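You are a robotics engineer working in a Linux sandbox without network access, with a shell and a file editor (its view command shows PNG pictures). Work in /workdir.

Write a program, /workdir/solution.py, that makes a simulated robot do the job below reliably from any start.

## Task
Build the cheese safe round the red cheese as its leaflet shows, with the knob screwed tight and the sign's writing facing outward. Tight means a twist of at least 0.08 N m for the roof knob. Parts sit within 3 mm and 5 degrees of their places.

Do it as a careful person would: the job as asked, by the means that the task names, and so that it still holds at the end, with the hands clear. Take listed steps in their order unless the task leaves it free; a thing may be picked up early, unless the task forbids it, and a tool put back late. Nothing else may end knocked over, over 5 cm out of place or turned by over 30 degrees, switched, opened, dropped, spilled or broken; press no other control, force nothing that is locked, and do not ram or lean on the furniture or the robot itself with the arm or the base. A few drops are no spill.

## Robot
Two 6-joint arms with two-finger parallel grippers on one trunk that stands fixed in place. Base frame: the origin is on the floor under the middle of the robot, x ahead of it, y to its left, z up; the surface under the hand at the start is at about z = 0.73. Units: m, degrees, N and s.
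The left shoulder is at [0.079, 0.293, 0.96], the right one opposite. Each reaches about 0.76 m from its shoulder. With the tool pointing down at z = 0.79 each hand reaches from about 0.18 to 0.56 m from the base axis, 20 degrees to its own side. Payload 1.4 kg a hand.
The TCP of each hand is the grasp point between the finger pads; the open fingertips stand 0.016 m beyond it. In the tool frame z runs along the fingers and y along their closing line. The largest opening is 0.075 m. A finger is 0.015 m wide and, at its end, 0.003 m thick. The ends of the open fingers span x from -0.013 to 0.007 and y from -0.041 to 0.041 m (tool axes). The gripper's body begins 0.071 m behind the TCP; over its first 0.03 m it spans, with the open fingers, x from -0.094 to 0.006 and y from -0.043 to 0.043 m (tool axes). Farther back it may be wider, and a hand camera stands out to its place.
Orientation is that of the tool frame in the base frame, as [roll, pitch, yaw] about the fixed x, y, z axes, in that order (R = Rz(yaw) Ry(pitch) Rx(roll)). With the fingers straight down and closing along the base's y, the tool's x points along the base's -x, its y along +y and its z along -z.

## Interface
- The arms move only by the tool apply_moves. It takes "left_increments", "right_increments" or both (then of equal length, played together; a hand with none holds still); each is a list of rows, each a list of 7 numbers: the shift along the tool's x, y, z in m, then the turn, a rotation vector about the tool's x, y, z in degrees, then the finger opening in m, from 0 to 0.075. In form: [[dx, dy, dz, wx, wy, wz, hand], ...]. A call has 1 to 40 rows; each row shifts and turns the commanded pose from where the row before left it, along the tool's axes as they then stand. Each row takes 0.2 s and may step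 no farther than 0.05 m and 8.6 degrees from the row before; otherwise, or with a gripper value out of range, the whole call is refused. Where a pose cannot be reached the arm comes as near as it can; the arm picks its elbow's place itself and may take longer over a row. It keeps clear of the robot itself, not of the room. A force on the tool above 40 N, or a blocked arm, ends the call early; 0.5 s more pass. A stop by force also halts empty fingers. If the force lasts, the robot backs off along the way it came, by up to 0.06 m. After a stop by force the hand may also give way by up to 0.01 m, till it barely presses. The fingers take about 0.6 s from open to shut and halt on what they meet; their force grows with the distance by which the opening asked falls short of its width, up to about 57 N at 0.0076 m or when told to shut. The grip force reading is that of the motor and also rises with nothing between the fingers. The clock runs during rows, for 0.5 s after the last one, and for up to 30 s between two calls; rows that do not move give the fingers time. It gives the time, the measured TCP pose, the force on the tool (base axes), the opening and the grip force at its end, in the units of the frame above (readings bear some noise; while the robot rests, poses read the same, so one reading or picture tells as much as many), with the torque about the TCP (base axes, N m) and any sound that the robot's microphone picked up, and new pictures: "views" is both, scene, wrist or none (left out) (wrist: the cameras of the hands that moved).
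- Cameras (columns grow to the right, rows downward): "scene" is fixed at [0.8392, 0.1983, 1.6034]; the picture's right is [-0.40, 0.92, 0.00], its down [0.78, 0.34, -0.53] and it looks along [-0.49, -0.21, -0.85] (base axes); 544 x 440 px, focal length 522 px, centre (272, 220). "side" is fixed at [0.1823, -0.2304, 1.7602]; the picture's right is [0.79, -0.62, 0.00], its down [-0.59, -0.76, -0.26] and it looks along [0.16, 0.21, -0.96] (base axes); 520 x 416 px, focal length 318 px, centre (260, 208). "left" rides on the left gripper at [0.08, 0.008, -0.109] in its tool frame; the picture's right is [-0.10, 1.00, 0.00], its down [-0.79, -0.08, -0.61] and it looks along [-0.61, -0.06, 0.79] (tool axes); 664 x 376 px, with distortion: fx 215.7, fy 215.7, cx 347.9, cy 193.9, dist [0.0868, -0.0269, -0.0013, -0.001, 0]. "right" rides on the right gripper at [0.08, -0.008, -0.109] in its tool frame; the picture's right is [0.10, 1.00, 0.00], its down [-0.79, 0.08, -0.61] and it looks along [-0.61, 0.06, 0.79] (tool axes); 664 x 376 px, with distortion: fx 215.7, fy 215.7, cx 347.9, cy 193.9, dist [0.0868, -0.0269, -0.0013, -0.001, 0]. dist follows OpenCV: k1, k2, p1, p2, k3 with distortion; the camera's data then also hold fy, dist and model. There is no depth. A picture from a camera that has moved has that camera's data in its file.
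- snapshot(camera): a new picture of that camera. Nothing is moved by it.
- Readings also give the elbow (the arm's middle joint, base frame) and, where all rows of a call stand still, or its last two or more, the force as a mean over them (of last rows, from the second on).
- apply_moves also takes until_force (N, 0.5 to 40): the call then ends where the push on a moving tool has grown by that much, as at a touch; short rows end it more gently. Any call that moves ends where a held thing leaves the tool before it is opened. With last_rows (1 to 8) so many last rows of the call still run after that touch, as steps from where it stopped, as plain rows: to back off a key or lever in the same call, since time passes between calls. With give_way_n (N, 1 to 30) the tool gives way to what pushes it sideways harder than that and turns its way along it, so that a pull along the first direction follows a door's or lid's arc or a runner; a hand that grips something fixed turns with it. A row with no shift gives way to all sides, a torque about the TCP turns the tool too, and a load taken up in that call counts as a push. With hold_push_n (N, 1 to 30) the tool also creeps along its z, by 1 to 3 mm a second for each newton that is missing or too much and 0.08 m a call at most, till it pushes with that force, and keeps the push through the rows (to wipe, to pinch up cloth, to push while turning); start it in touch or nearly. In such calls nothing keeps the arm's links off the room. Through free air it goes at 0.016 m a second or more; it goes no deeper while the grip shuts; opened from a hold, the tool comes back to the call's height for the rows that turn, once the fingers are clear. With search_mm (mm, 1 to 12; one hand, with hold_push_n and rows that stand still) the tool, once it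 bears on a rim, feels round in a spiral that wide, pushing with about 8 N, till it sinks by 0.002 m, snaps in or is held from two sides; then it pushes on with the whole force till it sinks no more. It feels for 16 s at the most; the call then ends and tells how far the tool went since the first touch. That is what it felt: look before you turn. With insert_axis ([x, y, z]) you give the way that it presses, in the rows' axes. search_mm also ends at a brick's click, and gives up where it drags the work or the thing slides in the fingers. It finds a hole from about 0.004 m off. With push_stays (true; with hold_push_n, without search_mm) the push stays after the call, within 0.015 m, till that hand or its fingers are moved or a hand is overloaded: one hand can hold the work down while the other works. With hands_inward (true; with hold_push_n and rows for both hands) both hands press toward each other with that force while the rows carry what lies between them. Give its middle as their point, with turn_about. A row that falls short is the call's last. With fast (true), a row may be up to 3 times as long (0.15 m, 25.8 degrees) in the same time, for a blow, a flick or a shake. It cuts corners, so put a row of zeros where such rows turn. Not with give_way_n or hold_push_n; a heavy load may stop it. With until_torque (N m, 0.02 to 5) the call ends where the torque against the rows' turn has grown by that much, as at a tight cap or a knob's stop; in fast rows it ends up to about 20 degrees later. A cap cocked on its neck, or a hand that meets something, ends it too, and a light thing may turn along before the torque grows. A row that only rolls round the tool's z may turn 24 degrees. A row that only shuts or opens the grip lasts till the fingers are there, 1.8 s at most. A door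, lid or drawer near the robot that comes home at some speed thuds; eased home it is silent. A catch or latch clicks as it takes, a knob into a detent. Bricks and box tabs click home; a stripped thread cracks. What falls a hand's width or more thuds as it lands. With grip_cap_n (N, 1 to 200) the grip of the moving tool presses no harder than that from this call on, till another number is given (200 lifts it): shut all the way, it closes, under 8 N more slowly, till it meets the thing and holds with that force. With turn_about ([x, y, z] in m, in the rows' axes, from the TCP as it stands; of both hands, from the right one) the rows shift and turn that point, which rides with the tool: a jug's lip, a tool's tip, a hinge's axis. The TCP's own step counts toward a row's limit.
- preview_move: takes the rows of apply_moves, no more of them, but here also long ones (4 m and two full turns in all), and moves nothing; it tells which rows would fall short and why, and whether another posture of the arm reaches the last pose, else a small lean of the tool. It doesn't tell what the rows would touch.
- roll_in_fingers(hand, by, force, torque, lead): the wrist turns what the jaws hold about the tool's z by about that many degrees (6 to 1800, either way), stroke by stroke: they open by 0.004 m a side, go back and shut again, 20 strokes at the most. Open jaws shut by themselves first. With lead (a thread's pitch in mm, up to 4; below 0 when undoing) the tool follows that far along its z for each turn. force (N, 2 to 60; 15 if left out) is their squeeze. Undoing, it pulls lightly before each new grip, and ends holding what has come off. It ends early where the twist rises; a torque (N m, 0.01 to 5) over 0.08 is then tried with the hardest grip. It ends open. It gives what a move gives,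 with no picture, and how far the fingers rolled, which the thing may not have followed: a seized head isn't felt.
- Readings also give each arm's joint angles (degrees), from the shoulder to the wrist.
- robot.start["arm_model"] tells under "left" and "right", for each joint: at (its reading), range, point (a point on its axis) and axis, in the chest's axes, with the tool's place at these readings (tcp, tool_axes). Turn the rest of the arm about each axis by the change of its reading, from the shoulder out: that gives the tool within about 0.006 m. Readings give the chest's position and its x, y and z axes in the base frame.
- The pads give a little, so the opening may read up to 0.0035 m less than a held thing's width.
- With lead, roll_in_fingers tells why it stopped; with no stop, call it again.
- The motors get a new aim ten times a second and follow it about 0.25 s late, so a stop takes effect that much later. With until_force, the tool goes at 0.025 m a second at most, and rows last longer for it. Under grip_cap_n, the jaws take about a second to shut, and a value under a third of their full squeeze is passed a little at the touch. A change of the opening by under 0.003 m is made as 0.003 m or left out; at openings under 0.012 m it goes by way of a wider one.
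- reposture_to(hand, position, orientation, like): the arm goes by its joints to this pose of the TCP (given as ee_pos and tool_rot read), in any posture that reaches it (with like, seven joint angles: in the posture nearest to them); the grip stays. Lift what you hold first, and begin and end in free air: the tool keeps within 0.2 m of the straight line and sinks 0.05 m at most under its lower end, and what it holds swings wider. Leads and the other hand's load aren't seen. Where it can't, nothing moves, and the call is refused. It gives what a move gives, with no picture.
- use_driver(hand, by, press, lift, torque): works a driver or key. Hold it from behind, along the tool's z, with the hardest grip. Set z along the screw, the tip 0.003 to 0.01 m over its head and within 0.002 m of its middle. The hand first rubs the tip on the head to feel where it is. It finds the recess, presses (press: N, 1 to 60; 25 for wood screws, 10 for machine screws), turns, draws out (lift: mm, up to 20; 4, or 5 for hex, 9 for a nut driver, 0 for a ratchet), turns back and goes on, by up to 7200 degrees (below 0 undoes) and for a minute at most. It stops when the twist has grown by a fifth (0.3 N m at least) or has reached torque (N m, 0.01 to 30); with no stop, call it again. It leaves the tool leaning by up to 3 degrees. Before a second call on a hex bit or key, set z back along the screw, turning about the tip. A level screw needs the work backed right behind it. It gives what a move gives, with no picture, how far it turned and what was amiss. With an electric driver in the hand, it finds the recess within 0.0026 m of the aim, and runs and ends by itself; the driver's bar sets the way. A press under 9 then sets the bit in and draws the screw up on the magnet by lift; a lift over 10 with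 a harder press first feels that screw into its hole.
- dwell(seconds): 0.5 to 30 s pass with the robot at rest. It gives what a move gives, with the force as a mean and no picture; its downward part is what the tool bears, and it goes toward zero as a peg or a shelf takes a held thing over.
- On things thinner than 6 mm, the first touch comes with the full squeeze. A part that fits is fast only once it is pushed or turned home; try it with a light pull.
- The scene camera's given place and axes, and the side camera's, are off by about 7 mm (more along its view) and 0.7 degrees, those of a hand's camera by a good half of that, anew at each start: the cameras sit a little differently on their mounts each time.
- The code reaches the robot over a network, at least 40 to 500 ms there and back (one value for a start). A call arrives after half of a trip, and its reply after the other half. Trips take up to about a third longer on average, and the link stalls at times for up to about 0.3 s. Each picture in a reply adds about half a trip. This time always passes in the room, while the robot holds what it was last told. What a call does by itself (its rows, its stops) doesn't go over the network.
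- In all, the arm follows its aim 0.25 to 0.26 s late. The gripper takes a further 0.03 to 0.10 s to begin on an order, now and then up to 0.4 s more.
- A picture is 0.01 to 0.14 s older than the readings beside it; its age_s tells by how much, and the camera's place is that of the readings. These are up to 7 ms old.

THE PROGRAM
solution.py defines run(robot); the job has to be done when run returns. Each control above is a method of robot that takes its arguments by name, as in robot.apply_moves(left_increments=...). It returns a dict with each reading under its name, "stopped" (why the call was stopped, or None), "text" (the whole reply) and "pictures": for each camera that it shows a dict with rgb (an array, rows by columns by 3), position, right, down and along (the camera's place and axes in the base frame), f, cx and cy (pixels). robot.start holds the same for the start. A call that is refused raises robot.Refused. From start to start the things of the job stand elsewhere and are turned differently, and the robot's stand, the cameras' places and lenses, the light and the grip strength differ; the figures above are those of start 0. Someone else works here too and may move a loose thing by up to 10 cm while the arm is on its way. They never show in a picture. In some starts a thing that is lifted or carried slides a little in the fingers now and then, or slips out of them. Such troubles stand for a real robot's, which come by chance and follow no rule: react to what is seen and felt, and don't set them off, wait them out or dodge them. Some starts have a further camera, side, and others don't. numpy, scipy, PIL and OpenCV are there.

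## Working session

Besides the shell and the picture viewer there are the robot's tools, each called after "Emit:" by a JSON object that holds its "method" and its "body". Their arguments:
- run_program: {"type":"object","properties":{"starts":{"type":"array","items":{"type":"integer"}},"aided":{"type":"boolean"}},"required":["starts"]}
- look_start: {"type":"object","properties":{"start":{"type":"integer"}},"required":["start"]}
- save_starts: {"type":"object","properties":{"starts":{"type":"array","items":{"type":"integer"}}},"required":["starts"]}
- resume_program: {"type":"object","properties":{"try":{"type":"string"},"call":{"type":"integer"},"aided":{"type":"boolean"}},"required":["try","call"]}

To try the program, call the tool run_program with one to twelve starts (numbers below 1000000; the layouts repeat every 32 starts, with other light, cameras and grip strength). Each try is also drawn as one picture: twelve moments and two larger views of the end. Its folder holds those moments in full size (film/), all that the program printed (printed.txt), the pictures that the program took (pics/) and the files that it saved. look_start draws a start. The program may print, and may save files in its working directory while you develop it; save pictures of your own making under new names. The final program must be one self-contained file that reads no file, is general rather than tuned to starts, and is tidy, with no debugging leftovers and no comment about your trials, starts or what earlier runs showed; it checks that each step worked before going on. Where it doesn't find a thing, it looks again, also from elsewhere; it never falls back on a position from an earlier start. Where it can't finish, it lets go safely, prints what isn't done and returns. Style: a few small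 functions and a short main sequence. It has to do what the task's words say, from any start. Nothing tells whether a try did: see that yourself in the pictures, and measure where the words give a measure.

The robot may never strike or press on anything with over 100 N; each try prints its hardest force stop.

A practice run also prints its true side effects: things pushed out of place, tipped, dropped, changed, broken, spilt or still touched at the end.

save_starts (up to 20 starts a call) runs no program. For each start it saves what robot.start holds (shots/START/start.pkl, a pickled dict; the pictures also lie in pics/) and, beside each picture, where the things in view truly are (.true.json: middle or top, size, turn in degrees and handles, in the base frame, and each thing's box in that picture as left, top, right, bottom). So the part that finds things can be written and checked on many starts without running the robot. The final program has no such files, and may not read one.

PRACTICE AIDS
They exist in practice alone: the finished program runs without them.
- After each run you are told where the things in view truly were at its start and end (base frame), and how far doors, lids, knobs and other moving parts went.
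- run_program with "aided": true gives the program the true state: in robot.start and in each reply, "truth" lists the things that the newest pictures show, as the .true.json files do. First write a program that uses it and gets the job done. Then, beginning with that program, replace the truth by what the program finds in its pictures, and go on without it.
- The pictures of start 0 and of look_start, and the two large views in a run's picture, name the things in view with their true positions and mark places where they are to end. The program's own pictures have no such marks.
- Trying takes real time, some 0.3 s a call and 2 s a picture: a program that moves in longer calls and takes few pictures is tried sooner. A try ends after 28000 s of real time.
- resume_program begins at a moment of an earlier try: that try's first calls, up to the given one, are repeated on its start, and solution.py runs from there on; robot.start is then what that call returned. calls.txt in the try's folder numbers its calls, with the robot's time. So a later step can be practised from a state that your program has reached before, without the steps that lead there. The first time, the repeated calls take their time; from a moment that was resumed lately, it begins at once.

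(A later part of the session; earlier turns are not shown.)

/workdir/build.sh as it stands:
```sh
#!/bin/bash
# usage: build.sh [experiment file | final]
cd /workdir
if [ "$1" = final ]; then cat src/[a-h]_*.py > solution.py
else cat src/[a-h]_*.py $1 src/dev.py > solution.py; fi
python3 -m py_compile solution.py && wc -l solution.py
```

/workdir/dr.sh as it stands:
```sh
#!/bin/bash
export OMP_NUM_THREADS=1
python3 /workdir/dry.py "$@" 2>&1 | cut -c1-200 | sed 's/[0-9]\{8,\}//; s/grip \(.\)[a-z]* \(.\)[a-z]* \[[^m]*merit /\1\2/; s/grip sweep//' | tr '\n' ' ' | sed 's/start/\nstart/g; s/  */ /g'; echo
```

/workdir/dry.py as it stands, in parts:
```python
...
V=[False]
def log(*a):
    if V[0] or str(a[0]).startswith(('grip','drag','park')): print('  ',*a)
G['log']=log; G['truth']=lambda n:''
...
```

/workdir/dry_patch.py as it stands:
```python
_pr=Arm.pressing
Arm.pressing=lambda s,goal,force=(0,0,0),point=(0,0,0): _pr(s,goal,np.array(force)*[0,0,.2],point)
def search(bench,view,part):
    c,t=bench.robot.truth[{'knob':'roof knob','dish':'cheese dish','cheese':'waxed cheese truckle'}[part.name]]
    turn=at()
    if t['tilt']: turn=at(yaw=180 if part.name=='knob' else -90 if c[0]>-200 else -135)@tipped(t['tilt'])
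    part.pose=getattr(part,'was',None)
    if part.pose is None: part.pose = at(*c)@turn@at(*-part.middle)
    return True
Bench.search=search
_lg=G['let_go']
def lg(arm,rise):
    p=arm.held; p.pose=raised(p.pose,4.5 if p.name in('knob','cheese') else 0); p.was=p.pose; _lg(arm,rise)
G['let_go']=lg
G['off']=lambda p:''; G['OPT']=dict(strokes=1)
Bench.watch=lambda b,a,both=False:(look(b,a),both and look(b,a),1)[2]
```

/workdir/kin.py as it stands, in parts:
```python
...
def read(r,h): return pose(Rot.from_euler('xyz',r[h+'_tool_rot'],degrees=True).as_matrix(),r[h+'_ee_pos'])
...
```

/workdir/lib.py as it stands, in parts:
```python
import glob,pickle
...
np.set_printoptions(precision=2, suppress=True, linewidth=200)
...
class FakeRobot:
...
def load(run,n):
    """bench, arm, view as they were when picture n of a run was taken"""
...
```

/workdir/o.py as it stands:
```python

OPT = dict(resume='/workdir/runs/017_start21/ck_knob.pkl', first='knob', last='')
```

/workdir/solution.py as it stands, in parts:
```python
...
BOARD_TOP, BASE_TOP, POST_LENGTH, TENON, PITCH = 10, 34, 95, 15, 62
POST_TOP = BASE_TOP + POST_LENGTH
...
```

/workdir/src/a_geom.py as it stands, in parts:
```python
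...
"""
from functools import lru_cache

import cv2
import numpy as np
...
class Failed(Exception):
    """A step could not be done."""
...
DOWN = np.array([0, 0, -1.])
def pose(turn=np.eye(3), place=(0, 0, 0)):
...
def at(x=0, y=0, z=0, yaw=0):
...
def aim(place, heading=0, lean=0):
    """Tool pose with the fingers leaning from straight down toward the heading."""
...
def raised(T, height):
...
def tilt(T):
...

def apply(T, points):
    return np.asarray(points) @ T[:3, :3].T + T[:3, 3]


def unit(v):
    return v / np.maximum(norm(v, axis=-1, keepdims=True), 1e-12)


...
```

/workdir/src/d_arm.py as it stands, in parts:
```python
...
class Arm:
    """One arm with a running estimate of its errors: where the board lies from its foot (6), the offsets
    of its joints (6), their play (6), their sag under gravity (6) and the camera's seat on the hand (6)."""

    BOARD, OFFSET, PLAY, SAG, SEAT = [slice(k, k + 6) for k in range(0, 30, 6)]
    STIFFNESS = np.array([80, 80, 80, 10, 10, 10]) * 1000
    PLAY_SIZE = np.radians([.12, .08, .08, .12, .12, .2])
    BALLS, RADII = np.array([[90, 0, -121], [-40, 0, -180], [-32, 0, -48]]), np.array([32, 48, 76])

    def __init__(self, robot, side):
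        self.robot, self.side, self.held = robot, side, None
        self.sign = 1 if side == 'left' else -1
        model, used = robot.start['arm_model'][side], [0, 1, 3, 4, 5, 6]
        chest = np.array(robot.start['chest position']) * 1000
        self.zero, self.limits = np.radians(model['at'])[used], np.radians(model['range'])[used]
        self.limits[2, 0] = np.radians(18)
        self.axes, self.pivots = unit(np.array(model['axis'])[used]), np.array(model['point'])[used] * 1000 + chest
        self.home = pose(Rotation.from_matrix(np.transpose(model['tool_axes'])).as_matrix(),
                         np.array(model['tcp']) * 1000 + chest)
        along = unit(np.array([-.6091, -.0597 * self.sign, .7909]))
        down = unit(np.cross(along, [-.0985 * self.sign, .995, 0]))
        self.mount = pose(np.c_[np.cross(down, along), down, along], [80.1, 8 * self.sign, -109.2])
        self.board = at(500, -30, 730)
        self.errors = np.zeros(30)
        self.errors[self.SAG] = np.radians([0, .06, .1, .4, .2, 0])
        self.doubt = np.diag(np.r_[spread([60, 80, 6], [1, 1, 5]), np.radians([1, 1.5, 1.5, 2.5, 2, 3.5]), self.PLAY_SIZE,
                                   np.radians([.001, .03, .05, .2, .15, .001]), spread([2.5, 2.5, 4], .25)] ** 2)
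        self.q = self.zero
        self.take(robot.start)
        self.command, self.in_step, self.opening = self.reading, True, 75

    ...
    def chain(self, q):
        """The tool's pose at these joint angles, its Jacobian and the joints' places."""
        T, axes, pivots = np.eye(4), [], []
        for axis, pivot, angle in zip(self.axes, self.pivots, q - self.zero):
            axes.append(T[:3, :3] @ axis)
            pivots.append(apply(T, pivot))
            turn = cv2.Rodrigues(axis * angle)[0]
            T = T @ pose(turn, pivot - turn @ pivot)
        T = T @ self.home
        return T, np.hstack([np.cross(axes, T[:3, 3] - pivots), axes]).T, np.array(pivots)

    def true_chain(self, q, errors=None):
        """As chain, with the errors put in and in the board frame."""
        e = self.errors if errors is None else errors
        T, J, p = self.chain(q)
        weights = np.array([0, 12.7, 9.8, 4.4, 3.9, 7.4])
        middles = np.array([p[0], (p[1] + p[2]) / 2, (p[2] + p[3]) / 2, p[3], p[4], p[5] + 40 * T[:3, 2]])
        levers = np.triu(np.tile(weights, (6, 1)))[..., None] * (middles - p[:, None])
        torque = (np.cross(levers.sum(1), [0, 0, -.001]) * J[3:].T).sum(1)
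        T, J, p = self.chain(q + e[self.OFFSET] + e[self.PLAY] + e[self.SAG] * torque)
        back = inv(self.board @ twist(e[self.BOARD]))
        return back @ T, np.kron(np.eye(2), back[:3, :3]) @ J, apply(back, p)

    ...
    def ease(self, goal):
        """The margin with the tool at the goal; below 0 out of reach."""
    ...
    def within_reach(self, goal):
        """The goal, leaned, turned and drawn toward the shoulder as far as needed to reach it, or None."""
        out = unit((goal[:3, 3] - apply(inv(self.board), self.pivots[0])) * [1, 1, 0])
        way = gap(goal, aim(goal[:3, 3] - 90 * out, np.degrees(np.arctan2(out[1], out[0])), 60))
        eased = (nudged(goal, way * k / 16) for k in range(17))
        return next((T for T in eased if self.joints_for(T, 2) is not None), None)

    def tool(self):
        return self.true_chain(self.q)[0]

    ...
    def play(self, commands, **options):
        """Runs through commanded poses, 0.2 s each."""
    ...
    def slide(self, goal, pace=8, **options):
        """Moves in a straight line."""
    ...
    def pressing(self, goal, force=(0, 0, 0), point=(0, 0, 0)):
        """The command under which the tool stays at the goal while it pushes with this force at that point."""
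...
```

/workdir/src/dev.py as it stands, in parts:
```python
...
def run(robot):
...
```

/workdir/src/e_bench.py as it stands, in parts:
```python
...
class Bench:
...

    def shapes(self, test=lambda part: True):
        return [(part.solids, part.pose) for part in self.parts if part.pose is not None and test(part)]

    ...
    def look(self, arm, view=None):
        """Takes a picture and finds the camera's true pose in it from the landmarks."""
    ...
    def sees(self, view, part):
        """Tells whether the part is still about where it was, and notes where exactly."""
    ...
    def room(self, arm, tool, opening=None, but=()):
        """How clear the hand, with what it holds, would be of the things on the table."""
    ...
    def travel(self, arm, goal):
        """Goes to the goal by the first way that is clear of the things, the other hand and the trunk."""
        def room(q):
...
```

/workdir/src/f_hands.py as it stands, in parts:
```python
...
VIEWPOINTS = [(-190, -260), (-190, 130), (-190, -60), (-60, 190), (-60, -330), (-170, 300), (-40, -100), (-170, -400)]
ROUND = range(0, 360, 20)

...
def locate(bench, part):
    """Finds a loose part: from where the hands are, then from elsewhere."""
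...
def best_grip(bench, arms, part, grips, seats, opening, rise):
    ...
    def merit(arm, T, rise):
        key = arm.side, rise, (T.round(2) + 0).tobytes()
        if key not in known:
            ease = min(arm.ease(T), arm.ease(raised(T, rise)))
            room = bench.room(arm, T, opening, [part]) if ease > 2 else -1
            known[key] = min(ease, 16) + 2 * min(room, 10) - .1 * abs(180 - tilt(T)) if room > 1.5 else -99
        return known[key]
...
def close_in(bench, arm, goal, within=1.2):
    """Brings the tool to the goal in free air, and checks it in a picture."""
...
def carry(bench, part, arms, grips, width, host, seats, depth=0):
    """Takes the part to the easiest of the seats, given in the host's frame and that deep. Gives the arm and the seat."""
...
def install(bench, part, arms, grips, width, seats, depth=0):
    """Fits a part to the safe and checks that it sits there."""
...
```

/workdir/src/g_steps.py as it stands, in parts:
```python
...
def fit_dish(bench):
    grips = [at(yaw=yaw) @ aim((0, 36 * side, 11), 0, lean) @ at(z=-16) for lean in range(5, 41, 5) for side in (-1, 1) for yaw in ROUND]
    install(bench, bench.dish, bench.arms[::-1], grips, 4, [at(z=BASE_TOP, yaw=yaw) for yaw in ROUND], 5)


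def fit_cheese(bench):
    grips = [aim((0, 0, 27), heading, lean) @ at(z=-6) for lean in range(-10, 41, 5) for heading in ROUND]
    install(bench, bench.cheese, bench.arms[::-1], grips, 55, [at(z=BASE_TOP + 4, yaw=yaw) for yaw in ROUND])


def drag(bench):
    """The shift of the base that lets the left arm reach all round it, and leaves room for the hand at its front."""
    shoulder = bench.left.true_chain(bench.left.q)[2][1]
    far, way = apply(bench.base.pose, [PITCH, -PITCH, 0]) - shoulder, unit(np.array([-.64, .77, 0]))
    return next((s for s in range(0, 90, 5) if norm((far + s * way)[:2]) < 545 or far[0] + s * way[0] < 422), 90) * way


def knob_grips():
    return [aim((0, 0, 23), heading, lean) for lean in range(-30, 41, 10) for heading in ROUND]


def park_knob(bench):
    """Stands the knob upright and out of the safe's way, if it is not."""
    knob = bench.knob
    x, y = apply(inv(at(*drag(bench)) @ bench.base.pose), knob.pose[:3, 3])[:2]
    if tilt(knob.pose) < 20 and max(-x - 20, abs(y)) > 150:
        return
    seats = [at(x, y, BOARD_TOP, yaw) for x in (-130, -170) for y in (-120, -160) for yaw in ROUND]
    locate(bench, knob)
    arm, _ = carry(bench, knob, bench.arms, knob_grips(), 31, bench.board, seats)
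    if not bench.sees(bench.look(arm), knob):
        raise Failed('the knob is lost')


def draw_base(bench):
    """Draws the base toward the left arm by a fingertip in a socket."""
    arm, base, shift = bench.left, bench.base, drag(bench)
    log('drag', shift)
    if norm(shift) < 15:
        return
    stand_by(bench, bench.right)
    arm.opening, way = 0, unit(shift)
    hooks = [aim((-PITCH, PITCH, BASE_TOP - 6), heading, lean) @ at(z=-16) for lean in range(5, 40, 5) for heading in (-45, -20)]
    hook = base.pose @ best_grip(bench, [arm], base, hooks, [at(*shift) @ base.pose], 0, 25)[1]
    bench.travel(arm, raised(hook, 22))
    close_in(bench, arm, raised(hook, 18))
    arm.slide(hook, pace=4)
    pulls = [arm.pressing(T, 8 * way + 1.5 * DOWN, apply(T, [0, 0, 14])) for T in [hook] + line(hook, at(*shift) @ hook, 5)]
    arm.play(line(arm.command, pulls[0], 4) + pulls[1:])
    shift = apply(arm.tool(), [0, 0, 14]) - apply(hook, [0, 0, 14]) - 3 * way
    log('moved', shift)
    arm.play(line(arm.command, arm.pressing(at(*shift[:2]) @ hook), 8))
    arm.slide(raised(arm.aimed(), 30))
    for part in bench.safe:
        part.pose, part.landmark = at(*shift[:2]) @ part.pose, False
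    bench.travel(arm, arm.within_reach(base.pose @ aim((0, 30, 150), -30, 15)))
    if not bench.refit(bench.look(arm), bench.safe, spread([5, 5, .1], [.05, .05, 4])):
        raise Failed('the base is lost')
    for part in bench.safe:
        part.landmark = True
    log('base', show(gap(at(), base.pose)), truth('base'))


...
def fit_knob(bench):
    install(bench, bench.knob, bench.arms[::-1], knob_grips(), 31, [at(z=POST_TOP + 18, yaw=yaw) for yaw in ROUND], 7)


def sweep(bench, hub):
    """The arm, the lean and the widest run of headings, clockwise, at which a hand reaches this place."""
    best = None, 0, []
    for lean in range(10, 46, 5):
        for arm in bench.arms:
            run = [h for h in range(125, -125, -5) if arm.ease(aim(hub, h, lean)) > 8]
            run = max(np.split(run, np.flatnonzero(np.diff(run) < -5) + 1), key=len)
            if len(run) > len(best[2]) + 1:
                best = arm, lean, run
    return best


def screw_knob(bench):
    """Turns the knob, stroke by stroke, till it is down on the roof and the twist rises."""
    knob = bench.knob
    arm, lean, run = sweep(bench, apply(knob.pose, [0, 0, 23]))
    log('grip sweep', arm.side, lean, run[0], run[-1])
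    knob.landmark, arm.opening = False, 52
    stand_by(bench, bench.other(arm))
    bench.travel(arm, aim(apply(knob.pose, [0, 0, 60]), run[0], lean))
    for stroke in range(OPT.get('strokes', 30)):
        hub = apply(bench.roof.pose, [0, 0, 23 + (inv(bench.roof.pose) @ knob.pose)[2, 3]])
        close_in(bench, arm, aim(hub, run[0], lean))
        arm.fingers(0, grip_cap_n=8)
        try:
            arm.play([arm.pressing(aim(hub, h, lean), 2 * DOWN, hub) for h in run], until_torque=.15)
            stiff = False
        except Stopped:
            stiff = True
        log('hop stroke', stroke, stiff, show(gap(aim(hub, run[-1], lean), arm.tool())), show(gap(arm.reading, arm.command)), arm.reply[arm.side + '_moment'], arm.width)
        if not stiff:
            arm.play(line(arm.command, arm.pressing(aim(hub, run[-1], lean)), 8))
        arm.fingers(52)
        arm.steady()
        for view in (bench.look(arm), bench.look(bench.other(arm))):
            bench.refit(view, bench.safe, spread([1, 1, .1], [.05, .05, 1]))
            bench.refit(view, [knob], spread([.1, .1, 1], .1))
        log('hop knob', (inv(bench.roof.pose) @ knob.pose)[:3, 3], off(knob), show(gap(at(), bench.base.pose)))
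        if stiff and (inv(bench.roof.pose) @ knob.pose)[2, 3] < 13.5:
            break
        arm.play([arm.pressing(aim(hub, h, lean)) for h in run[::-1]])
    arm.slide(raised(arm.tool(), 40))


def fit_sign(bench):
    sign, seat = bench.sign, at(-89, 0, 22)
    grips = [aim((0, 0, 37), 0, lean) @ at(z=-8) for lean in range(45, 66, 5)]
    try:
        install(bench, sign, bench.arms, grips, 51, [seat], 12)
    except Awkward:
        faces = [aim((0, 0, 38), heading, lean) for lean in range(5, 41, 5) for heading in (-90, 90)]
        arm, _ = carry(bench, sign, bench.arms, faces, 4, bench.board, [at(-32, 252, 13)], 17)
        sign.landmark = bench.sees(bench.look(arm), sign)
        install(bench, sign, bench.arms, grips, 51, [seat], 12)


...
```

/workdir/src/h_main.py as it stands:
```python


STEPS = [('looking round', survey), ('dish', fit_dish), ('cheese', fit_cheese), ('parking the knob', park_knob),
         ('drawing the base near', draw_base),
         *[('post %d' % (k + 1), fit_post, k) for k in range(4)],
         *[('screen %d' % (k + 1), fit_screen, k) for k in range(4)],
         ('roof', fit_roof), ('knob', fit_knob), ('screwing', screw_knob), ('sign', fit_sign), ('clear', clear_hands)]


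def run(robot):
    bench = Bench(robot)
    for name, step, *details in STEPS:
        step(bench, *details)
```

```bash
cd /workdir && sed -i 's/aim((0, 0, 27), heading, lean) @ at(z=-6) for lean in range(-10, 41, 5)/aim((0, 0, 32), heading, lean) @ at(z=-6) for lean in range(-10, 41, 10)/; s/for lean in range(5, 41, 5) for side in (-1, 1) for yaw in ROUND/for lean in range(5, 41, 10) for side in (-1, 1) for yaw in ROUND/' src/g_steps.py && sed -i 's/ROUND = range(0, 360, 20)/ROUND = range(0, 360, 30)/' src/f_hands.py && sed -i "s/startswith(('grip','drag','park'))/startswith(('grip','drag','park')) and a[0]!='gripped'/" dry.py && export OMP_NUM_THREADS=1; (python3 dry.py 24 > v/o1.txt 2>&1 &  python3 dry.py 13 > v/o2.txt 2>&1; wait); cat v/o1.txt v/o2.txt | cut -c1-150
```

```text
start 24 [ 435. -122.  730.]
   grip dish right [ -1. -36.  27.] lean 5 head -0 -0 merit 27
   grip cheese right [-0.  0. 38.] lean 0 head -0 -0 merit 29
   drag [-0.  0.  0.]
   grip post left [ 0.  0. 74.] lean 60 head -0 -90 merit 31
   grip post left [ 0.  0. 74.] lean 35 head -0 -90 merit 33
   grip post left [ 0.  0. 74.] lean 30 head -90 -90 merit 34
   grip post left [ 0.  0. 74.] lean 10 head -90 -90 merit 36
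   grip screen left [ 0.  0. 88.] lean 55 head -90 -90 merit 31
   grip screen right [ 0.  0. 88.] lean 20 head 90 -0 merit 35
   grip screen left [ 0.  0. 88.] lean 30 head -90 -0 merit 34
   grip screen left [ 0.  0. 88.] lean 30 head -90 -90 merit 34
   grip roof right [-1. -0. 31.] lean 5 head 20 20 merit 36
   grip knob right [ 0.  0. 23.] lean 0 head 60 120 merit 31
   grip sweep right 10 125 -85
   grip sign
   grip sign left [ 0.  0. 38.] lean 5 head -90 -90 merit 25
   grip sign left [-6.  0. 42.] lean 50 head 0 -0 merit 29
   sim 485 s, 107 pictures, cpu 66 s
start 13 [485. -72. 730.]
   grip dish right [ -1. -36.  27.] lean 5 head -0 -0 merit 27
   grip cheese right [-0. -0. 38.] lean 0 head -76 -60 merit 28
   drag [-47.94  57.68   0.  ]
   grip base left [-63.  63.  44.] lean 5 head -45 -45 merit 36
   grip post left [ 0.  0. 74.] lean 40 head -0 -90 merit 33
   grip post left [ 0.  0. 74.] lean 35 head -0 -90 merit 33
   grip post left [ 0.  0. 74.] lean 15 head -0 -0 merit 33
   grip post left [ 0.  0. 74.] lean 10 head -0 -0 merit 35
   grip screen left [ 0.  0. 88.] lean 45 head -90 -90 merit 32
   grip screen left [ 0.  0. 88.] lean 35 head -90 -0 merit 33
   grip screen left [ 0.  0. 88.] lean 20 head -90 -0 merit 35
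   grip screen left [ 0.  0. 88.] lean 20 head -90 -90 merit 35
   grip roof right [-1. -1. 31.] lean 10 head 40 40 merit 35
   grip knob right [ 0.  0. 23.] lean 10 head 180 150 merit 18
   grip sweep right 10 125 -55
   FAILED screwing the right arm cannot reach
   sim 410 s, 92 pictures, cpu 56 s
```

```bash
cd /workdir && python3 - <<'EOF'
def sub(p, *pairs):
    s=open(p).read()
    for a,b in pairs:
        assert a in s, (p,a)
        s=s.replace(a,b)
    open(p,'w').write(s)
sub('src/g_steps.py',
("""    bench.travel(arm, aim(apply(knob.pose, [0, 0, 60]), run[0], lean))
""","""    over = aim(apply(knob.pose, [0, 0, 23]), run[len(run) // 2], lean)
    bench.travel(arm, arm.within_reach(raised(over, 35)))
    close_in(bench, arm, over)
"""),
("""        close_in(bench, arm, aim(hub, run[0], lean))
""","""        arm.play([arm.pressing(aim(hub, h, lean)) for h in run[::-1] if h > heading_of(arm.tool())])
        close_in(bench, arm, aim(hub, run[0], lean))
"""),
("""        arm.play([arm.pressing(aim(hub, h, lean)) for h in run[::-1]])
    arm.slide(raised(arm.tool(), 40))
""","""    arm.slide(arm.within_reach(raised(arm.tool(), 30)))
"""),
("for lean in range(10, 46, 5):\n        for arm in bench.arms:","for lean in range(15, 46, 5):\n        for arm in bench.arms:"),
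("install(bench, bench.knob, bench.arms[::-1],","install(bench, bench.knob, bench.nearest(bench.knob),"),
("carry(bench, knob, bench.arms, knob_grips()","carry(bench, knob, bench.nearest(knob), knob_grips()"))
sub('src/a_geom.py',("def apply(T, points):","""def heading_of(tool):
    return np.degrees(np.arctan2(-tool[0, 1], tool[1, 1]))


def apply(T, points):"""))
sub('src/e_bench.py',("    def shapes(self,","""    def nearest(self, part):
        \"\"\"The arms, that with the nearer shoulder first.\"\"\"
        return sorted(self.arms, key=lambda arm: norm(arm.shoulder() - part.pose[:3, 3]))

    def shapes(self,"""))
sub('src/d_arm.py',("    def tool(self):","""    def shoulder(self):
        return self.true_chain(self.q)[2][1]

    def tool(self):"""),("apply(inv(self.board), self.pivots[0])","self.shoulder()"))
sub('src/g_steps.py',("""    shoulder = bench.left.true_chain(bench.left.q)[2][1]
    far, way = apply(bench.base.pose, [PITCH, -PITCH, 0]) - shoulder,""","""    far, way = apply(bench.base.pose, [PITCH, -PITCH, 0]) - bench.left.shoulder(),"""))
EOF
(./dr.sh 2 > v/o1.txt 2>&1 &  ./dr.sh 23 > v/o2.txt 2>&1; wait); cat v/o1.txt v/o2.txt; echo -e "\nOPT = dict()" > o.py; ./build.sh o.py
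```

```text
start 2 [535. -22. 730.] dr25 cr24 kr7 drag [-57.53 69.21 0. ] bl36 pl32 pl33 pl33 pl35 sl32 sl34 sl35 sl35 rr34 kr29 left 20 45 -110 sl30 sim 513 s, 111 pictures, cpu 95 s 

start 23 [485. -72. 730.] dr27 cr28 kr31 drag [-47.94 57.68 0. ] bl36 pl33 pl33 pl33 pl35 sl32 sl33 sl35 sl35 rr35 kr31 right 15 125 -50 grip sign grip sign FAILED sign no way to hold the sign sim 467 s, 104 pictures, cpu 72 s 
1303 solution.py
```

```bash
cd /workdir && sed -i 's/max(-x - 20, abs(y)) > 150/max(-x - 20, abs(y)) > 125/; s/faces = \[aim((0, 0, 38), heading, lean) for lean in range(5, 41, 5)/faces = [aim((0, 0, 38), heading, lean) for lean in range(5, 71, 5)/' src/g_steps.py && ./build.sh o.py && (./dr.sh 2 > v/o1.txt 2>&1 &  ./dr.sh 23 > v/o2.txt 2>&1; wait); cat v/o1.txt v/o2.txt
```

```text
1303 solution.py

start 2 [535. -22. 730.] dr25 cr24 drag [-57.53 69.21 0. ] bl36 pl32 pl33 pl33 pl35 sl32 sl34 sl35 sl35 rr34 grip knob FAILED knob no way to hold the knob sim 379 s, 85 pictures, cpu 66 s 

start 23 [485. -72. 730.] dr27 cr28 kr31 drag [-47.94 57.68 0. ] bl36 pl33 pl33 pl33 pl35 sl32 sl33 sl35 sl35 rr35 kr31 right 15 125 -50 grip sign grip sign FAILED sign no way to hold the sign sim 467 s, 104 pictures, cpu 78 s 
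```

```bash
cd /workdir && OMP_NUM_THREADS=1 python3 -m cProfile -s tottime dry.py 2 2>&1 | grep -A14 "tottime" | cut -c1-140
```

```text
   ncalls  tottime  percall  cumtime  percall filename:lineno(function)
   159953   12.901    0.000   44.640    0.000 <string>:453(chain)
  1041969    9.194    0.000    9.194    0.000 {Rodrigues}
   745167    5.213    0.000    5.213    0.000 {method 'reduce' of 'numpy.ufunc' objects}
  1317641    4.837    0.000    5.059    0.000 <string>:81(apply)
  1720524    4.397    0.000    6.760    0.000 numeric.py:1420(normalize_axis_tuple)
   236616    4.338    0.000   15.121    0.000 numeric.py:1556(cross)
  1430266    4.216    0.000    5.756    0.000 _twodim_base_impl.py:176(eye)
    78288    3.877    0.000   12.890    0.000 <string>:56(gap)
    75127    3.681    0.000   63.924    0.001 <string>:464(true_chain)
     2139    2.617    0.001    9.141    0.004 <string>:164(clearance)
   710008    2.610    0.000    9.436    0.000 numeric.py:1482(moveaxis)
    79706    2.275    0.000    4.559    0.000 numeric.py:2373(isclose)
  1043824    2.258    0.000    6.511    0.000 <string>:33(pose)
     5403    1.801    0.000   79.538    0.015 <string>:476(settle)
```

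```bash
cd /workdir && python3 - <<'EOF'
def sub(p, *pairs):
    s=open(p).read()
    for a,b in pairs:
        assert a in s, (p,a)
        s=s.replace(a,b)
    open(p,'w').write(s)
s=open('src/d_arm.py').read()
a=s.index("        T, axes, pivots = np.eye(4), [], []"); b=s.index("    def true_chain")
s=s[:a]+'''        angles = (q - self.zero)[:, None, None]
        turns = np.eye(4) + np.sin(angles) * self.screws + (1 - np.cos(angles)) * self.screws @ self.screws
        links = np.array(list(accumulate(turns, np.matmul)))
        axes, pivots = (links[:, :3, :3] @ np.stack([self.axes, self.pivots], -1)).transpose(2, 0, 1)
        T, pivots = links[-1] @ self.home, pivots + links[:, :3, 3]
        return T, np.hstack([cross(axes, T[:3, 3] - pivots), axes]).T, pivots

'''+s[b:]
a=s.index("        weights = np.array([0, 12.7"); b=s.index("        T, J, p = self.chain(q + e[self.OFFSET]")
s=s[:a]+'''        middles = np.array([p[0], (p[1] + p[2]) / 2, (p[2] + p[3]) / 2, p[3], p[4], p[5] + 40 * T[:3, 2]])
        levers = (self.BORNE[..., None] * (middles - p[:, None])).sum(1)
        torque = (cross(levers, DOWN / 1000) * J[3:].T).sum(1)
'''+s[b:]
open('src/d_arm.py','w').write(s)
sub('src/d_arm.py',
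("    PLAY_SIZE =","    BORNE = np.triu(np.tile([0, 12.7, 9.8, 4.4, 3.9, 7.4], (6, 1)))\n    PLAY_SIZE ="),
("        self.home = pose(","""        spins = np.cross(np.eye(3), self.axes[:, None])
        self.screws = np.pad(np.concatenate([spins, -spins @ self.pivots[..., None]], 2), ((0, 0), (0, 1), (0, 0)))
        self.home = pose("""),
("np.kron(np.eye(2), back[:3, :3]) @ J","(back[:3, :3] @ J.reshape(2, 3, 6)).reshape(6, 6)"))
sub('src/a_geom.py',("from functools import lru_cache\n","from functools import lru_cache\nfrom itertools import accumulate\n"),
("def unit(v):","""def cross(a, b):
    return a[..., [1, 2, 0]] * b[..., [2, 0, 1]] - a[..., [2, 0, 1]] * b[..., [1, 2, 0]]


def unit(v):"""))
EOF
python3 - <<'EOF'
import pickle,numpy as np,glob,time
def mk(d):
    G={}; exec(''.join(open(f).read() for f in sorted(glob.glob('/workdir/%s/[a-h]_*.py'%d))),G)
    class R: start=pickle.load(open('/workdir/shots/0/start.pkl','rb'))
    return G['Arm'](R,'left')
a,b=mk('src'),mk('src_old'); q=a.q+.3
for x,y in zip(a.true_chain(q),b.true_chain(q)): print(abs(x-y).max())
for m in a,b:
    t=time.time()
    for _ in range(1000): m.true_chain(q)
    print(time.time()-t)
EOF
cat >> dry_patch.py <<'EOF'
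_bg=G['best_grip']
def bg(bench,arms,part,grips,seats,opening,rise):
    r=_bg(bench,arms,part,grips,seats,opening,rise)
    if r is None and V[0]:
        for arm in arms:
          for g in grips:
            T=part.pose@g; o=[(round(arm.ease(T)),round(arm.ease(raised(T,r_))),round(bench.room(arm,T,opening,[part]))) for T,r_ in [(T,40),(seats[0]@g,rise)]]
            if min(o[0][:2])>0 or o[0][2]>2 and o[0][0]>0: print('DBG',arm.side,round(heading_of(T)),round(180-tilt(T)),o)
    return r
G['best_grip']=bg
import os
if os.environ.get('FAST'):
    _in=G['install']
    def inst(bench,part,arms,grips,width,seats,depth=0):
        if part.name in os.environ['FAST'].split(','): part.pose=bench.base.pose@seats[0]; part.landmark=True; bench.safe.append(part)
        else: _in(bench,part,arms,grips,width,seats,depth)
    G['install']=inst
EOF
export FAST=dish,cheese,post,screen,roof; python3 dry.py -v 2 2>&1 | grep "DBG" | head -40 | tr '\n' ';';  python3 dry.py -v 23 2>&1 | grep "DBG" | head -40| tr '\n' ';'
```

```text
3.410605131648481e-13
3.410605131648481e-13
3.410605131648481e-13
0.22989869117736816
0.7240917682647705
DBG left 0 30 [(21, 15, -28), (-1, -1, 13)];DBG left 30 30 [(35, 29, -8), (-1, -1, 13)];DBG left 60 30 [(49, 49, -3), (-1, -1, 13)];DBG left 90 30 [(16, 16, -7), (8, 8, 13)];DBG left -150 30 [(24, 24, -3), (11, 11, 13)];DBG left -120 30 [(51, 44, -3), (-1, -1, 13)];DBG left -90 30 [(31, 25, -7), (-1, -1, 13)];DBG left -60 30 [(19, 13, -11), (-1, -1, 13)];DBG left -30 30 [(15, 10, -30), (-1, -1, 13)];DBG left 0 20 [(33, 27, -28), (-1, -1, 13)];DBG left 30 20 [(44, 38, -8), (-1, -1, 13)];DBG left 60 20 [(43, 43, -5), (2, -1, 13)];DBG left 90 20 [(11, 11, -3), (6, 6, 13)];DBG left -150 20 [(19, 19, -3), (9, 9, 13)];DBG left -120 20 [(50, 49, -3), (-1, -1, 13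)];DBG left -90 20 [(41, 35, -6), (-1, -1, 13)];DBG left -60 20 [(32, 26, -7), (-1, -1, 13)];DBG left -30 20 [(29, 23, -29), (-1, -1, 13)];DBG left 0 10 [(46, 39, -19), (-1, -1, 13)];DBG left 30 10 [(53, 45, -7), (-1, -1, 13)];DBG left 60 10 [(38, 38, -5), (3, -1, 13)];DBG left 90 10 [(7, 7, -3), (4, 4, 13)];DBG left -150 10 [(14, 14, -3), (7, 7, 13)];DBG left -120 10 [(45, 45, -3), (1, -1, 13)];DBG left -90 10 [(51, 43, -6), (-1, -1, 13)];DBG left -60 10 [(45, 38, -7), (-1, -1, 13)];DBG left -30 10 [(43, 36, -17), (-1, -1, 13)];DBG left 0 0 [(58, 50, -7), (-1, -1, 13)];DBG left 30 0 [(56, 52, -6), (-1, -1, 13)];DBG left 60 0 [(33, 33, -4), (3, -1, 13)];DBG left 90 0 [(2, 2, -3), (1, 1, 13)];DBG left -150 0 [(9, 9, -3), (4, 4, 13)];DBG left -120 0 [(40, 40, -3), (2, -1, 13)];DBG left -90 0 [(57, 52, -3), (-1, -1, 13)];DBG left -60 0 [(58, 50, -7), (-1, -1, 13)];DBG left -30 0 [(57, 50, -14), (-1, -1, 13)];DBG left 0 10 [(37, 53, 1), (11, 0, 12)];DBG left 30 10 [(51, 53, -6), (7, -1, 12)];DBG left 60 10 [(27, 27, -4), (2, -1, 12)];DBG left -150 10 [(4, 4, -4), (-1, -1, 12)];DBG left 0 65 [(3, -1, 16), (30, 22, 10)];DBG right 0 65 [(5, -1, 16), (30, 22, 10)];DBG left -90 5 [(53, 45, -1), (44, 38, 4)];DBG left -90 10 [(58, 50, -1), (46, 41, 4)];DBG left -90 15 [(61, 55, -1), (45, 43, 4)];DBG left -90 20 [(57, 60, -1), (44, 44, 4)];DBG left -90 25 [(53, 56, -1), (42, 42, 4)];DBG left -90 30 [(49, 52, -1), (40, 40, 5)];DBG left -90 35 [(45, 48, -1), (39, 39, 5)];DBG left -90 40 [(42, 44, -1), (37, 37, 4)];DBG left -90 45 [(39, 41, -1), (35, 35, 6)];DBG left -90 50 [(36, 38, -1), (33, 33, 7)];DBG left -90 55 [(33, 35, -1), (30, 30, 6)];DBG left -90 60 [(31, 32, -10), (27, 27, 7)];DBG left -90 65 [(29, 29, -10), (23, 23, 6)];DBG left -90 70 [(27, 27, -10), (18, 18, -6)];DBG right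 90 5 [(42, 35, -1), (-1, -1, 4)];DBG right 90 10 [(49, 42, -1), (-1, -1, -1)];DBG right 90 15 [(56, 49, -1), (-1, -1, -9)];DBG right 90 20 [(63, 55, -1), (-1, -1, -5)];DBG right 90 25 [(70, 62, -1), (-1, -1, -6)];DBG right 90 30 [(65, 68, -1), (-1, -1, -8)];DBG right 90 35 [(61, 63, -1), (-1, -1, -1)];DBG right 90 40 [(56, 58, -1), (14, 9, 0)];DBG right 90 45 [(52, 54, -1), (29, 26, 0)];DBG right 90 50 [(48, 50, -1), (38, 37, 0)];DBG right 90 55 [(45, 46, -1), (45, 45, -6)];DBG right 90 60 [(42, 42, -1), (48, 48, -11)];DBG right 90 65 [(39, 39, -5), (45, 45, -20)];DBG right 90 70 [(29, 37, -7), (43, 43, -31)];
```

```bash
cd /workdir && sed -i 's/far\[0\] + s \* way\[0\] < 422/far[0] + s * way[0] < 442/; s/return \[aim((0, 0, 23), heading, lean) for lean in range(-30, 41, 10)/return [aim((0, 0, 21.5), heading, lean) @ at(z=-9) for lean in range(-30, 41, 10)/' src/g_steps.py && ./build.sh o.py && (./dr.sh $(seq 0 2 31) > v/o1.txt 2>&1 &  ./dr.sh $(seq 1 2 31) > v/o2.txt 2>&1; wait); cat v/o1.txt v/o2.txt | sort -k2 -n | sed 's/sim .*//; s/ 730.\]/]/'
```

```text
1308 solution.py
Still running in the background as job /tmp/bash_jobs.1000/5102a8e2d5b2 (pid 4450).
```

```bash
cat /tmp/bash_jobs.1000/5102a8e2d5b2/stdout | sed 's/drag \[[^]]*\]/D/; s/start //'
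```

```text
1308 solution.py


0 [485. -22.] dr27 cr28 D bl36 pl32 pl33 pl33 pl36 sl32 sl33 sl35 sl35 rr35 kr35 left 25 40 -115 grip sign sl25 sl29 
1 [535. -22.] dr25 cr24 kl27 D bl36 pl32 pl33 pl33 pl35 sl32 sl34 sl35 sl35 rr34 kr34 left 20 45 -110 sl30 
2 [535. -22.] dr25 cr24 D bl36 pl32 pl33 pl33 pl35 sl32 sl34 sl35 sl35 rr34 kl27 left 20 45 -110 sl30 
3 [535. -72.] dr27 cr24 D bl36 pl32 pl33 pl33 pl34 sl31 sl33 sl35 sl34 rr35 kr35 right 35 110 -40 sl30 
4 [535. -22.] dr25 cr24 kl35 D bl36 pl32 pl33 pl33 pl34 sl32 sl34 sl35 sl35 rr34 kr34 left 20 45 -110 sl30 
5 [535. 28.] dr22 cr23 kr37 D bl36 pl33 pl33 pl33 pl34 sl25 sl34 sl35 sl35 rr33 kr33 left 15 55 -110 sl30 
6 [485. -22.] dr27 cr28 kl37 D bl36 pl33 pl33 pl33 pl36 sl32 sl34 sl35 sl35 rr35 kr35 left 15 45 -115 grip sign sl25 sl29 
7 [535. -22.] dr25 cr24 D bl36 pl32 pl33 pl33 pl35 sl32 sl34 sl35 sl35 rr34 kr34 left 20 45 -110 sl30 
8 [535. -22.] dr25 cr24 D bl36 pl32 pl33 pl33 pl34 sl32 sl34 sl35 sl35 rr34 kl28 left 20 45 -110 sl30 
9 [535. -72.] dr27 cr24 kl27 D bl36 pl32 pl33 pl33 pl34 sl31 sl33 sl35 sl34 rr35 kr35 right 35 110 -40 sl30 
10 [535. 28.] dr22 cr23 kl37 D bl36 pl33 pl33 pl33 pl34 sl25 sl34 sl35 sl35 rr33 kr33 left 15 55 -110 sl30 
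11 [535. -72.] dr27 cr24 kl18 D bl36 pl32 pl33 pl33 pl34 sl31 sl33 sl35 sl34 rr35 kr35 right 35 110 -40 sl30 
12 [535. -22.] dr25 cr24 D bl36 pl32 pl33 pl33 pl34 sl32 sl34 sl35 sl35 rr34 kr20 FAILED knob the right arm cannot reach 
13 [485. -72.] dr27 cr28 D bl36 pl32 pl33 pl33 pl35 sl32 sl32 sl35 sl34 rr35 kl21 FAILED knob the left arm cannot reach 
14 [535. -22.] dr25 cr24 D bl36 pl32 pl33 pl33 pl35 sl32 sl34 sl35 sl35 rr34 kl26 left 20 45 -110 sl30 
15 [535. -72.] dr27 cr24 kr37 D bl36 pl32 pl33 pl33 pl34 sl31 sl33 sl35 sl34 rr35 kr35 right 35 110 -40 sl30 
16 [ 535. -122.] dr27 cr28 D bl31 pl31 pl33 pl33 pl34 sl30 sl32 sl34 sl34 rr35 kr26 right 15 110 -50 sl30 
17 [535. 28.] dr22 cr23 D bl36 pl33 pl33 pl33 pl34 sl26 sl34 sl35 sl35 rr34 kr33 left 15 55 -110 sl30 
18 [485. -22.] dr27 cr28 kr37 D bl36 pl32 pl33 pl33 pl36 sl32 sl33 sl35 sl35 rr35 kr35 left 30 40 -115 grip sign sl25 sl29 
19 [535. -72.] dr27 cr24 D bl36 pl32 pl33 pl33 pl34 sl31 sl33 sl35 sl34 rr35 kl26 right 35 110 -40 sl30 
20 [535. -72.] dr27 cr24 kr37 D bl36 pl32 pl33 pl33 pl34 sl31 sl33 sl35 sl34 rr35 kr35 right 35 110 -40 sl30 
21 [485. 28.] dr27 cr24 D bl36 pl33 pl33 pl33 pl36 sl31 sl34 sl35 sl35 rr34 kr34 left 15 50 -115 grip sign sl25 sl29 
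22 [485. -72.] dr27 cr29 D bl36 pl32 pl33 pl33 pl35 sl31 sl32 sl35 sl34 rr35 kr35 right 15 120 -55 grip sign sl25 sl29 
23 [485. -72.] dr27 cr28 D bl36 pl32 pl33 pl33 pl35 sl32 sl32 sl35 sl34 rr35 kr35 right 15 120 -55 grip sign sl25 sl29 
24 [ 435. -122.] dr27 cr29 D pl31 pl33 pl34 pl36 sl31 sr35 sl34 sl34 rr36 kr35 right 15 125 -80 grip sign sl25 sl29 
25 [535. -22.] dr25 cr24 kr37 D bl36 pl32 pl33 pl33 pl34 sl32 sl34 sl35 sl35 rr34 kr34 left 20 45 -110 sl30 
26 [535. -22.] dr25 cr24 kl19 D bl36 pl32 pl33 pl33 pl34 sl32 sl34 sl35 sl35 rr34 kr34 left 20 45 -110 sl30 
27 [535. -72.] dr27 cr24 kr37 D bl36 pl32 pl33 pl33 pl34 sl31 sl33 sl35 sl34 rr35 kr35 right 35 110 -40 sl30 
28 [ 435. -122.] dr27 cr29 D pl31 pl33 pl33 pl36 sl31 sr35 sl34 sl34 rr36 kr35 right 15 125 -80 grip sign sl25 sl29 
29 [535. -72.] dr27 cr24 kr37 D bl36 pl32 pl33 pl33 pl34 sl31 sl33 sl35 sl34 rr35 kr35 right 35 110 -40 sl30 
30 [535. -22.] dr25 cr24 kl35 D bl36 pl32 pl33 pl33 pl34 sl32 sl34 sl35 sl35 rr34 kr34 left 20 45 -110 sl30 
31 [535. -72.] dr27 cr24 kl24 D bl36 pl32 pl33 pl33 pl34 sl31 sl33 sl35 sl34 rr35 kr35 right 35 110 -40 sl30 
```

```bash
cd /workdir && python3 - <<'EOF'
def sub(p, *pairs):
    s=open(p).read()
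    for a,b in pairs:
        assert a in s, (p,a)
        s=s.replace(a,b)
    open(p,'w').write(s)
sub('src/f_hands.py',("if ease > 2 else -1","if ease > 6 else -1"))
s=open('src/g_steps.py').read()
a=s.index("def park_knob"); b=s.index("def draw_base")
s=s[:a]+'''def park_knob(bench):
    """Stands the knob upright where both arms reach it."""
    knob = bench.knob
    seats = [at(x, y, BOARD_TOP, yaw) for x in (-130, -170) for y in (-120, -160) for yaw in ROUND]
    locate(bench, knob)
    arm, _ = carry(bench, knob, bench.nearest(knob), knob_grips(), 31, bench.board, seats)
    if not bench.sees(bench.look(arm), knob):
        raise Failed('the knob is lost')


def make_room(bench):
    x, y = apply(inv(at(*drag(bench)) @ bench.base.pose), bench.knob.pose[:3, 3])[:2]
    if tilt(bench.knob.pose) > 20 or max(-x - 20, abs(y)) < 125:
        park_knob(bench)


'''+s[b:]
open('src/g_steps.py','w').write(s)
sub('src/g_steps.py',("""    install(bench, bench.knob, bench.nearest(bench.knob), knob_grips(), 31, [at(z=POST_TOP + 18, yaw=yaw) for yaw in ROUND], 7)
""","""    seats = [at(z=POST_TOP + 18, yaw=yaw) for yaw in ROUND]
    try:
        install(bench, bench.knob, bench.nearest(bench.knob), knob_grips(), 31, seats, 7)
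    except Awkward:
        park_knob(bench)
        install(bench, bench.knob, bench.nearest(bench.knob), knob_grips(), 31, seats, 7)
"""))
sub('src/h_main.py',("('parking the knob', park_knob)","('making room', make_room)"))
EOF
./build.sh o.py; export FAST=dish,cheese,post,screen,roof; (./dr.sh 12 > v/o1.txt 2>&1 &  ./dr.sh 13 > v/o2.txt 2>&1; wait); cat v/o1.txt v/o2.txt
```

```text
1316 solution.py

start 12 [535. -22. 730.] drag [-57.53 69.21 0. ] bl36 kr19 left 20 45 -110 sl30 sim 124 s, 24 pictures, cpu 15 s 

start 13 [485. -72. 730.] drag [-28.76 34.61 0. ] bl36 kl21 right 15 120 -55 grip sign sl25 sl29 sim 161 s, 31 pictures, cpu 9 s 
```

Emit:
{"method": "run_program", "body": {"starts": [2,23], "aided": true}}

```text
start 2: the program ran to its end; ended at 1259 s after 508 calls; force stops 0; side effects: none; picture: runs/022_start2/film.png
truly, at the start (base frame, m): corner post middle [0.605, 0.285, 0.802], turned -90.0 degrees; corner post middle [0.605, 0.227, 0.802], turned 0.0 degrees; corner post middle [0.605, 0.169, 0.802], turned -90.0 degrees; corner post middle [0.605, 0.111, 0.802], turned -180.0 degrees; fly screen middle [0.365, 0.23, 0.79], turned -90.0 degrees; fly screen middle [0.411, 0.23, 0.79], turned -90.0 degrees; fly screen middle [0.457, 0.23, 0.79], turned -90.0 degrees; fly screen middle [0.503, 0.23, 0.79], turned -90.0 degrees; cheese dish middle [0.376, -0.184, 0.75], turned 175.0 degrees; waxed cheese truckle middle [0.356, -0.362, 0.756], turned 85.0 degrees; cheese safe roof middle [0.565, -0.24, 0.763], turned -90.0 degrees; slate sign middle [0.36, 0.095, 0.765], turned -90.0 degrees; roof knob middle [0.318, 0.129, 0.745], turned 168.0 degrees; cheese safe base middle [0.525, -0.022, 0.754], turned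 -90.0 degrees; green work board middle [0.49, -0.01, 0.745], turned -90.0 degrees
truly, at the end (base frame, m): corner post middle [0.41, 0.115, 0.808], turned -91.0 degrees; corner post middle [0.408, -0.01, 0.808], turned -1.0 degrees; corner post middle [0.534, 0.112, 0.808], turned 179.0 degrees; corner post middle [0.532, -0.012, 0.808], turned 89.0 degrees; fly screen middle [0.41, 0.053, 0.811], turned -91.0 degrees; fly screen middle [0.473, 0.113, 0.811], turned -1.0 degrees; fly screen middle [0.47, -0.01, 0.811], turned -1.0 degrees; fly screen middle [0.534, 0.051, 0.811], turned -91.0 degrees; cheese dish middle [0.471, 0.049, 0.774], turned 177.0 degrees; waxed cheese truckle middle [0.472, 0.048, 0.789], turned 92.0 degrees; cheese safe roof middle [0.472, 0.052, 0.871], turned -91.0 degrees; slate sign middle [0.392, 0.054, 0.783], turned -91.0 degrees; roof knob middle [0.472, 0.052, 0.886], turned 20.0 degrees; green work board middle [0.49, -0.01, 0.745], turned -90.0 degrees; cheese safe base middle [0.46, 0.051, 0.754], turned -91.0 degrees; red napkin middle [0.715, 0.498, 0.747], its own corners [[0.694, 0.602, 0.731], [0.621, 0.486, 0.735], [0.706, 0.354, 0.756], [0.817, 0.554, 0.731]], 35% lying open

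start 23: the program ran to its end; ended at 503 s after 227 calls; force stops 0; side effects: safe post0 is still touched; picture: runs/022_start23/film.png
truly, at the start (base frame, m): corner post middle [0.555, 0.235, 0.802], turned -90.0 degrees; corner post middle [0.555, 0.177, 0.802], turned 0.0 degrees; corner post middle [0.555, 0.119, 0.802], turned -90.0 degrees; corner post middle [0.555, 0.061, 0.802], turned 180.0 degrees; fly screen middle [0.315, 0.18, 0.79], turned -90.0 degrees; fly screen middle [0.361, 0.18, 0.79], turned -90.0 degrees; fly screen middle [0.407, 0.18, 0.79], turned -90.0 degrees; fly screen middle [0.453, 0.18, 0.79], turned -90.0 degrees; cheese dish middle [0.326, -0.17, 0.75], turned -173.0 degrees; waxed cheese truckle middle [0.277, -0.402, 0.758], turned 16.0 degrees; cheese safe roof middle [0.515, -0.29, 0.763], turned -90.0 degrees; slate sign middle [0.31, 0.045, 0.765], turned -90.0 degrees; roof knob middle [0.31, -0.052, 0.755], turned 101.0 degrees; cheese safe base middle [0.474, -0.072, 0.754], turned -90.0 degrees; green work board middle [0.44, -0.06, 0.745], turned -90.0 degrees; cheese safe leaflet middle [0.724, -0.002, 0.863], turned -91.0 degrees
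truly, at the end (base frame, m): corner post middle [0.555, 0.244, 0.803], turned -90.0 degrees; corner post middle [0.397, -0.035, 0.808], turned 2.0 degrees; corner post middle [0.517, 0.094, 0.808], turned -178.0 degrees; corner post middle [0.521, -0.031, 0.808], turned 92.0 degrees; fly screen middle [0.315, 0.18, 0.79], turned -90.0 degrees; fly screen middle [0.361, 0.18, 0.79], turned -90.0 degrees; fly screen middle [0.407, 0.18, 0.79], turned -90.0 degrees; fly screen middle [0.453, 0.18, 0.79], turned -90.0 degrees; cheese dish middle [0.458, 0.031, 0.774], turned -175.0 degrees; waxed cheese truckle middle [0.459, 0.026, 0.789], turned 8.0 degrees; cheese safe roof middle [0.515, -0.29, 0.763], turned -90.0 degrees; slate sign middle [0.31, 0.045, 0.765], turned -90.0 degrees; roof knob middle [0.357, -0.231, 0.755], turned 102.0 degrees; cheese safe base middle [0.447, 0.029, 0.754], turned -88.0 degrees; green work board middle [0.44, -0.06, 0.745], turned -90.0 degrees; red napkin middle [0.665, 0.448, 0.747], its own corners [[0.644, 0.552, 0.731], [0.572, 0.435, 0.735], [0.656, 0.304, 0.756], [0.767, 0.504, 0.731]], 35% lying open
^^^^^^^^^^^^^^^^^^^^^^^^^^^^^^^^^^^^^^^^^^^^^^^^^^^^^^^^^^^^^^^^^^^^^^^^^^^^^^^^^^^^^^^^^^^^^^^^^^^^^^^^^^^^^^^^^^^^^^^^^^^^^
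  File "solution.py", line 1020, in install
    arm, seat = carry(bench, part, arms, grips, width, bench.base, seats, depth)
                ~~~~~^^^^^^^^^^^^^^^^^^^^^^^^^^^^^^^^^^^^^^^^^^^^^^^^^^^^^^^^^^^
  File "solution.py", line 994, in carry
    pick(bench, arm, part, grip, width)
    ~~~~^^^^^^^^^^^^^^^^^^^^^^^^^^^^^^^
  File "solution.py", line 929, in pick
    raise Failed('the %s is not where it was' % part.name)
<run_path>.Failed: the post is not where it was
```

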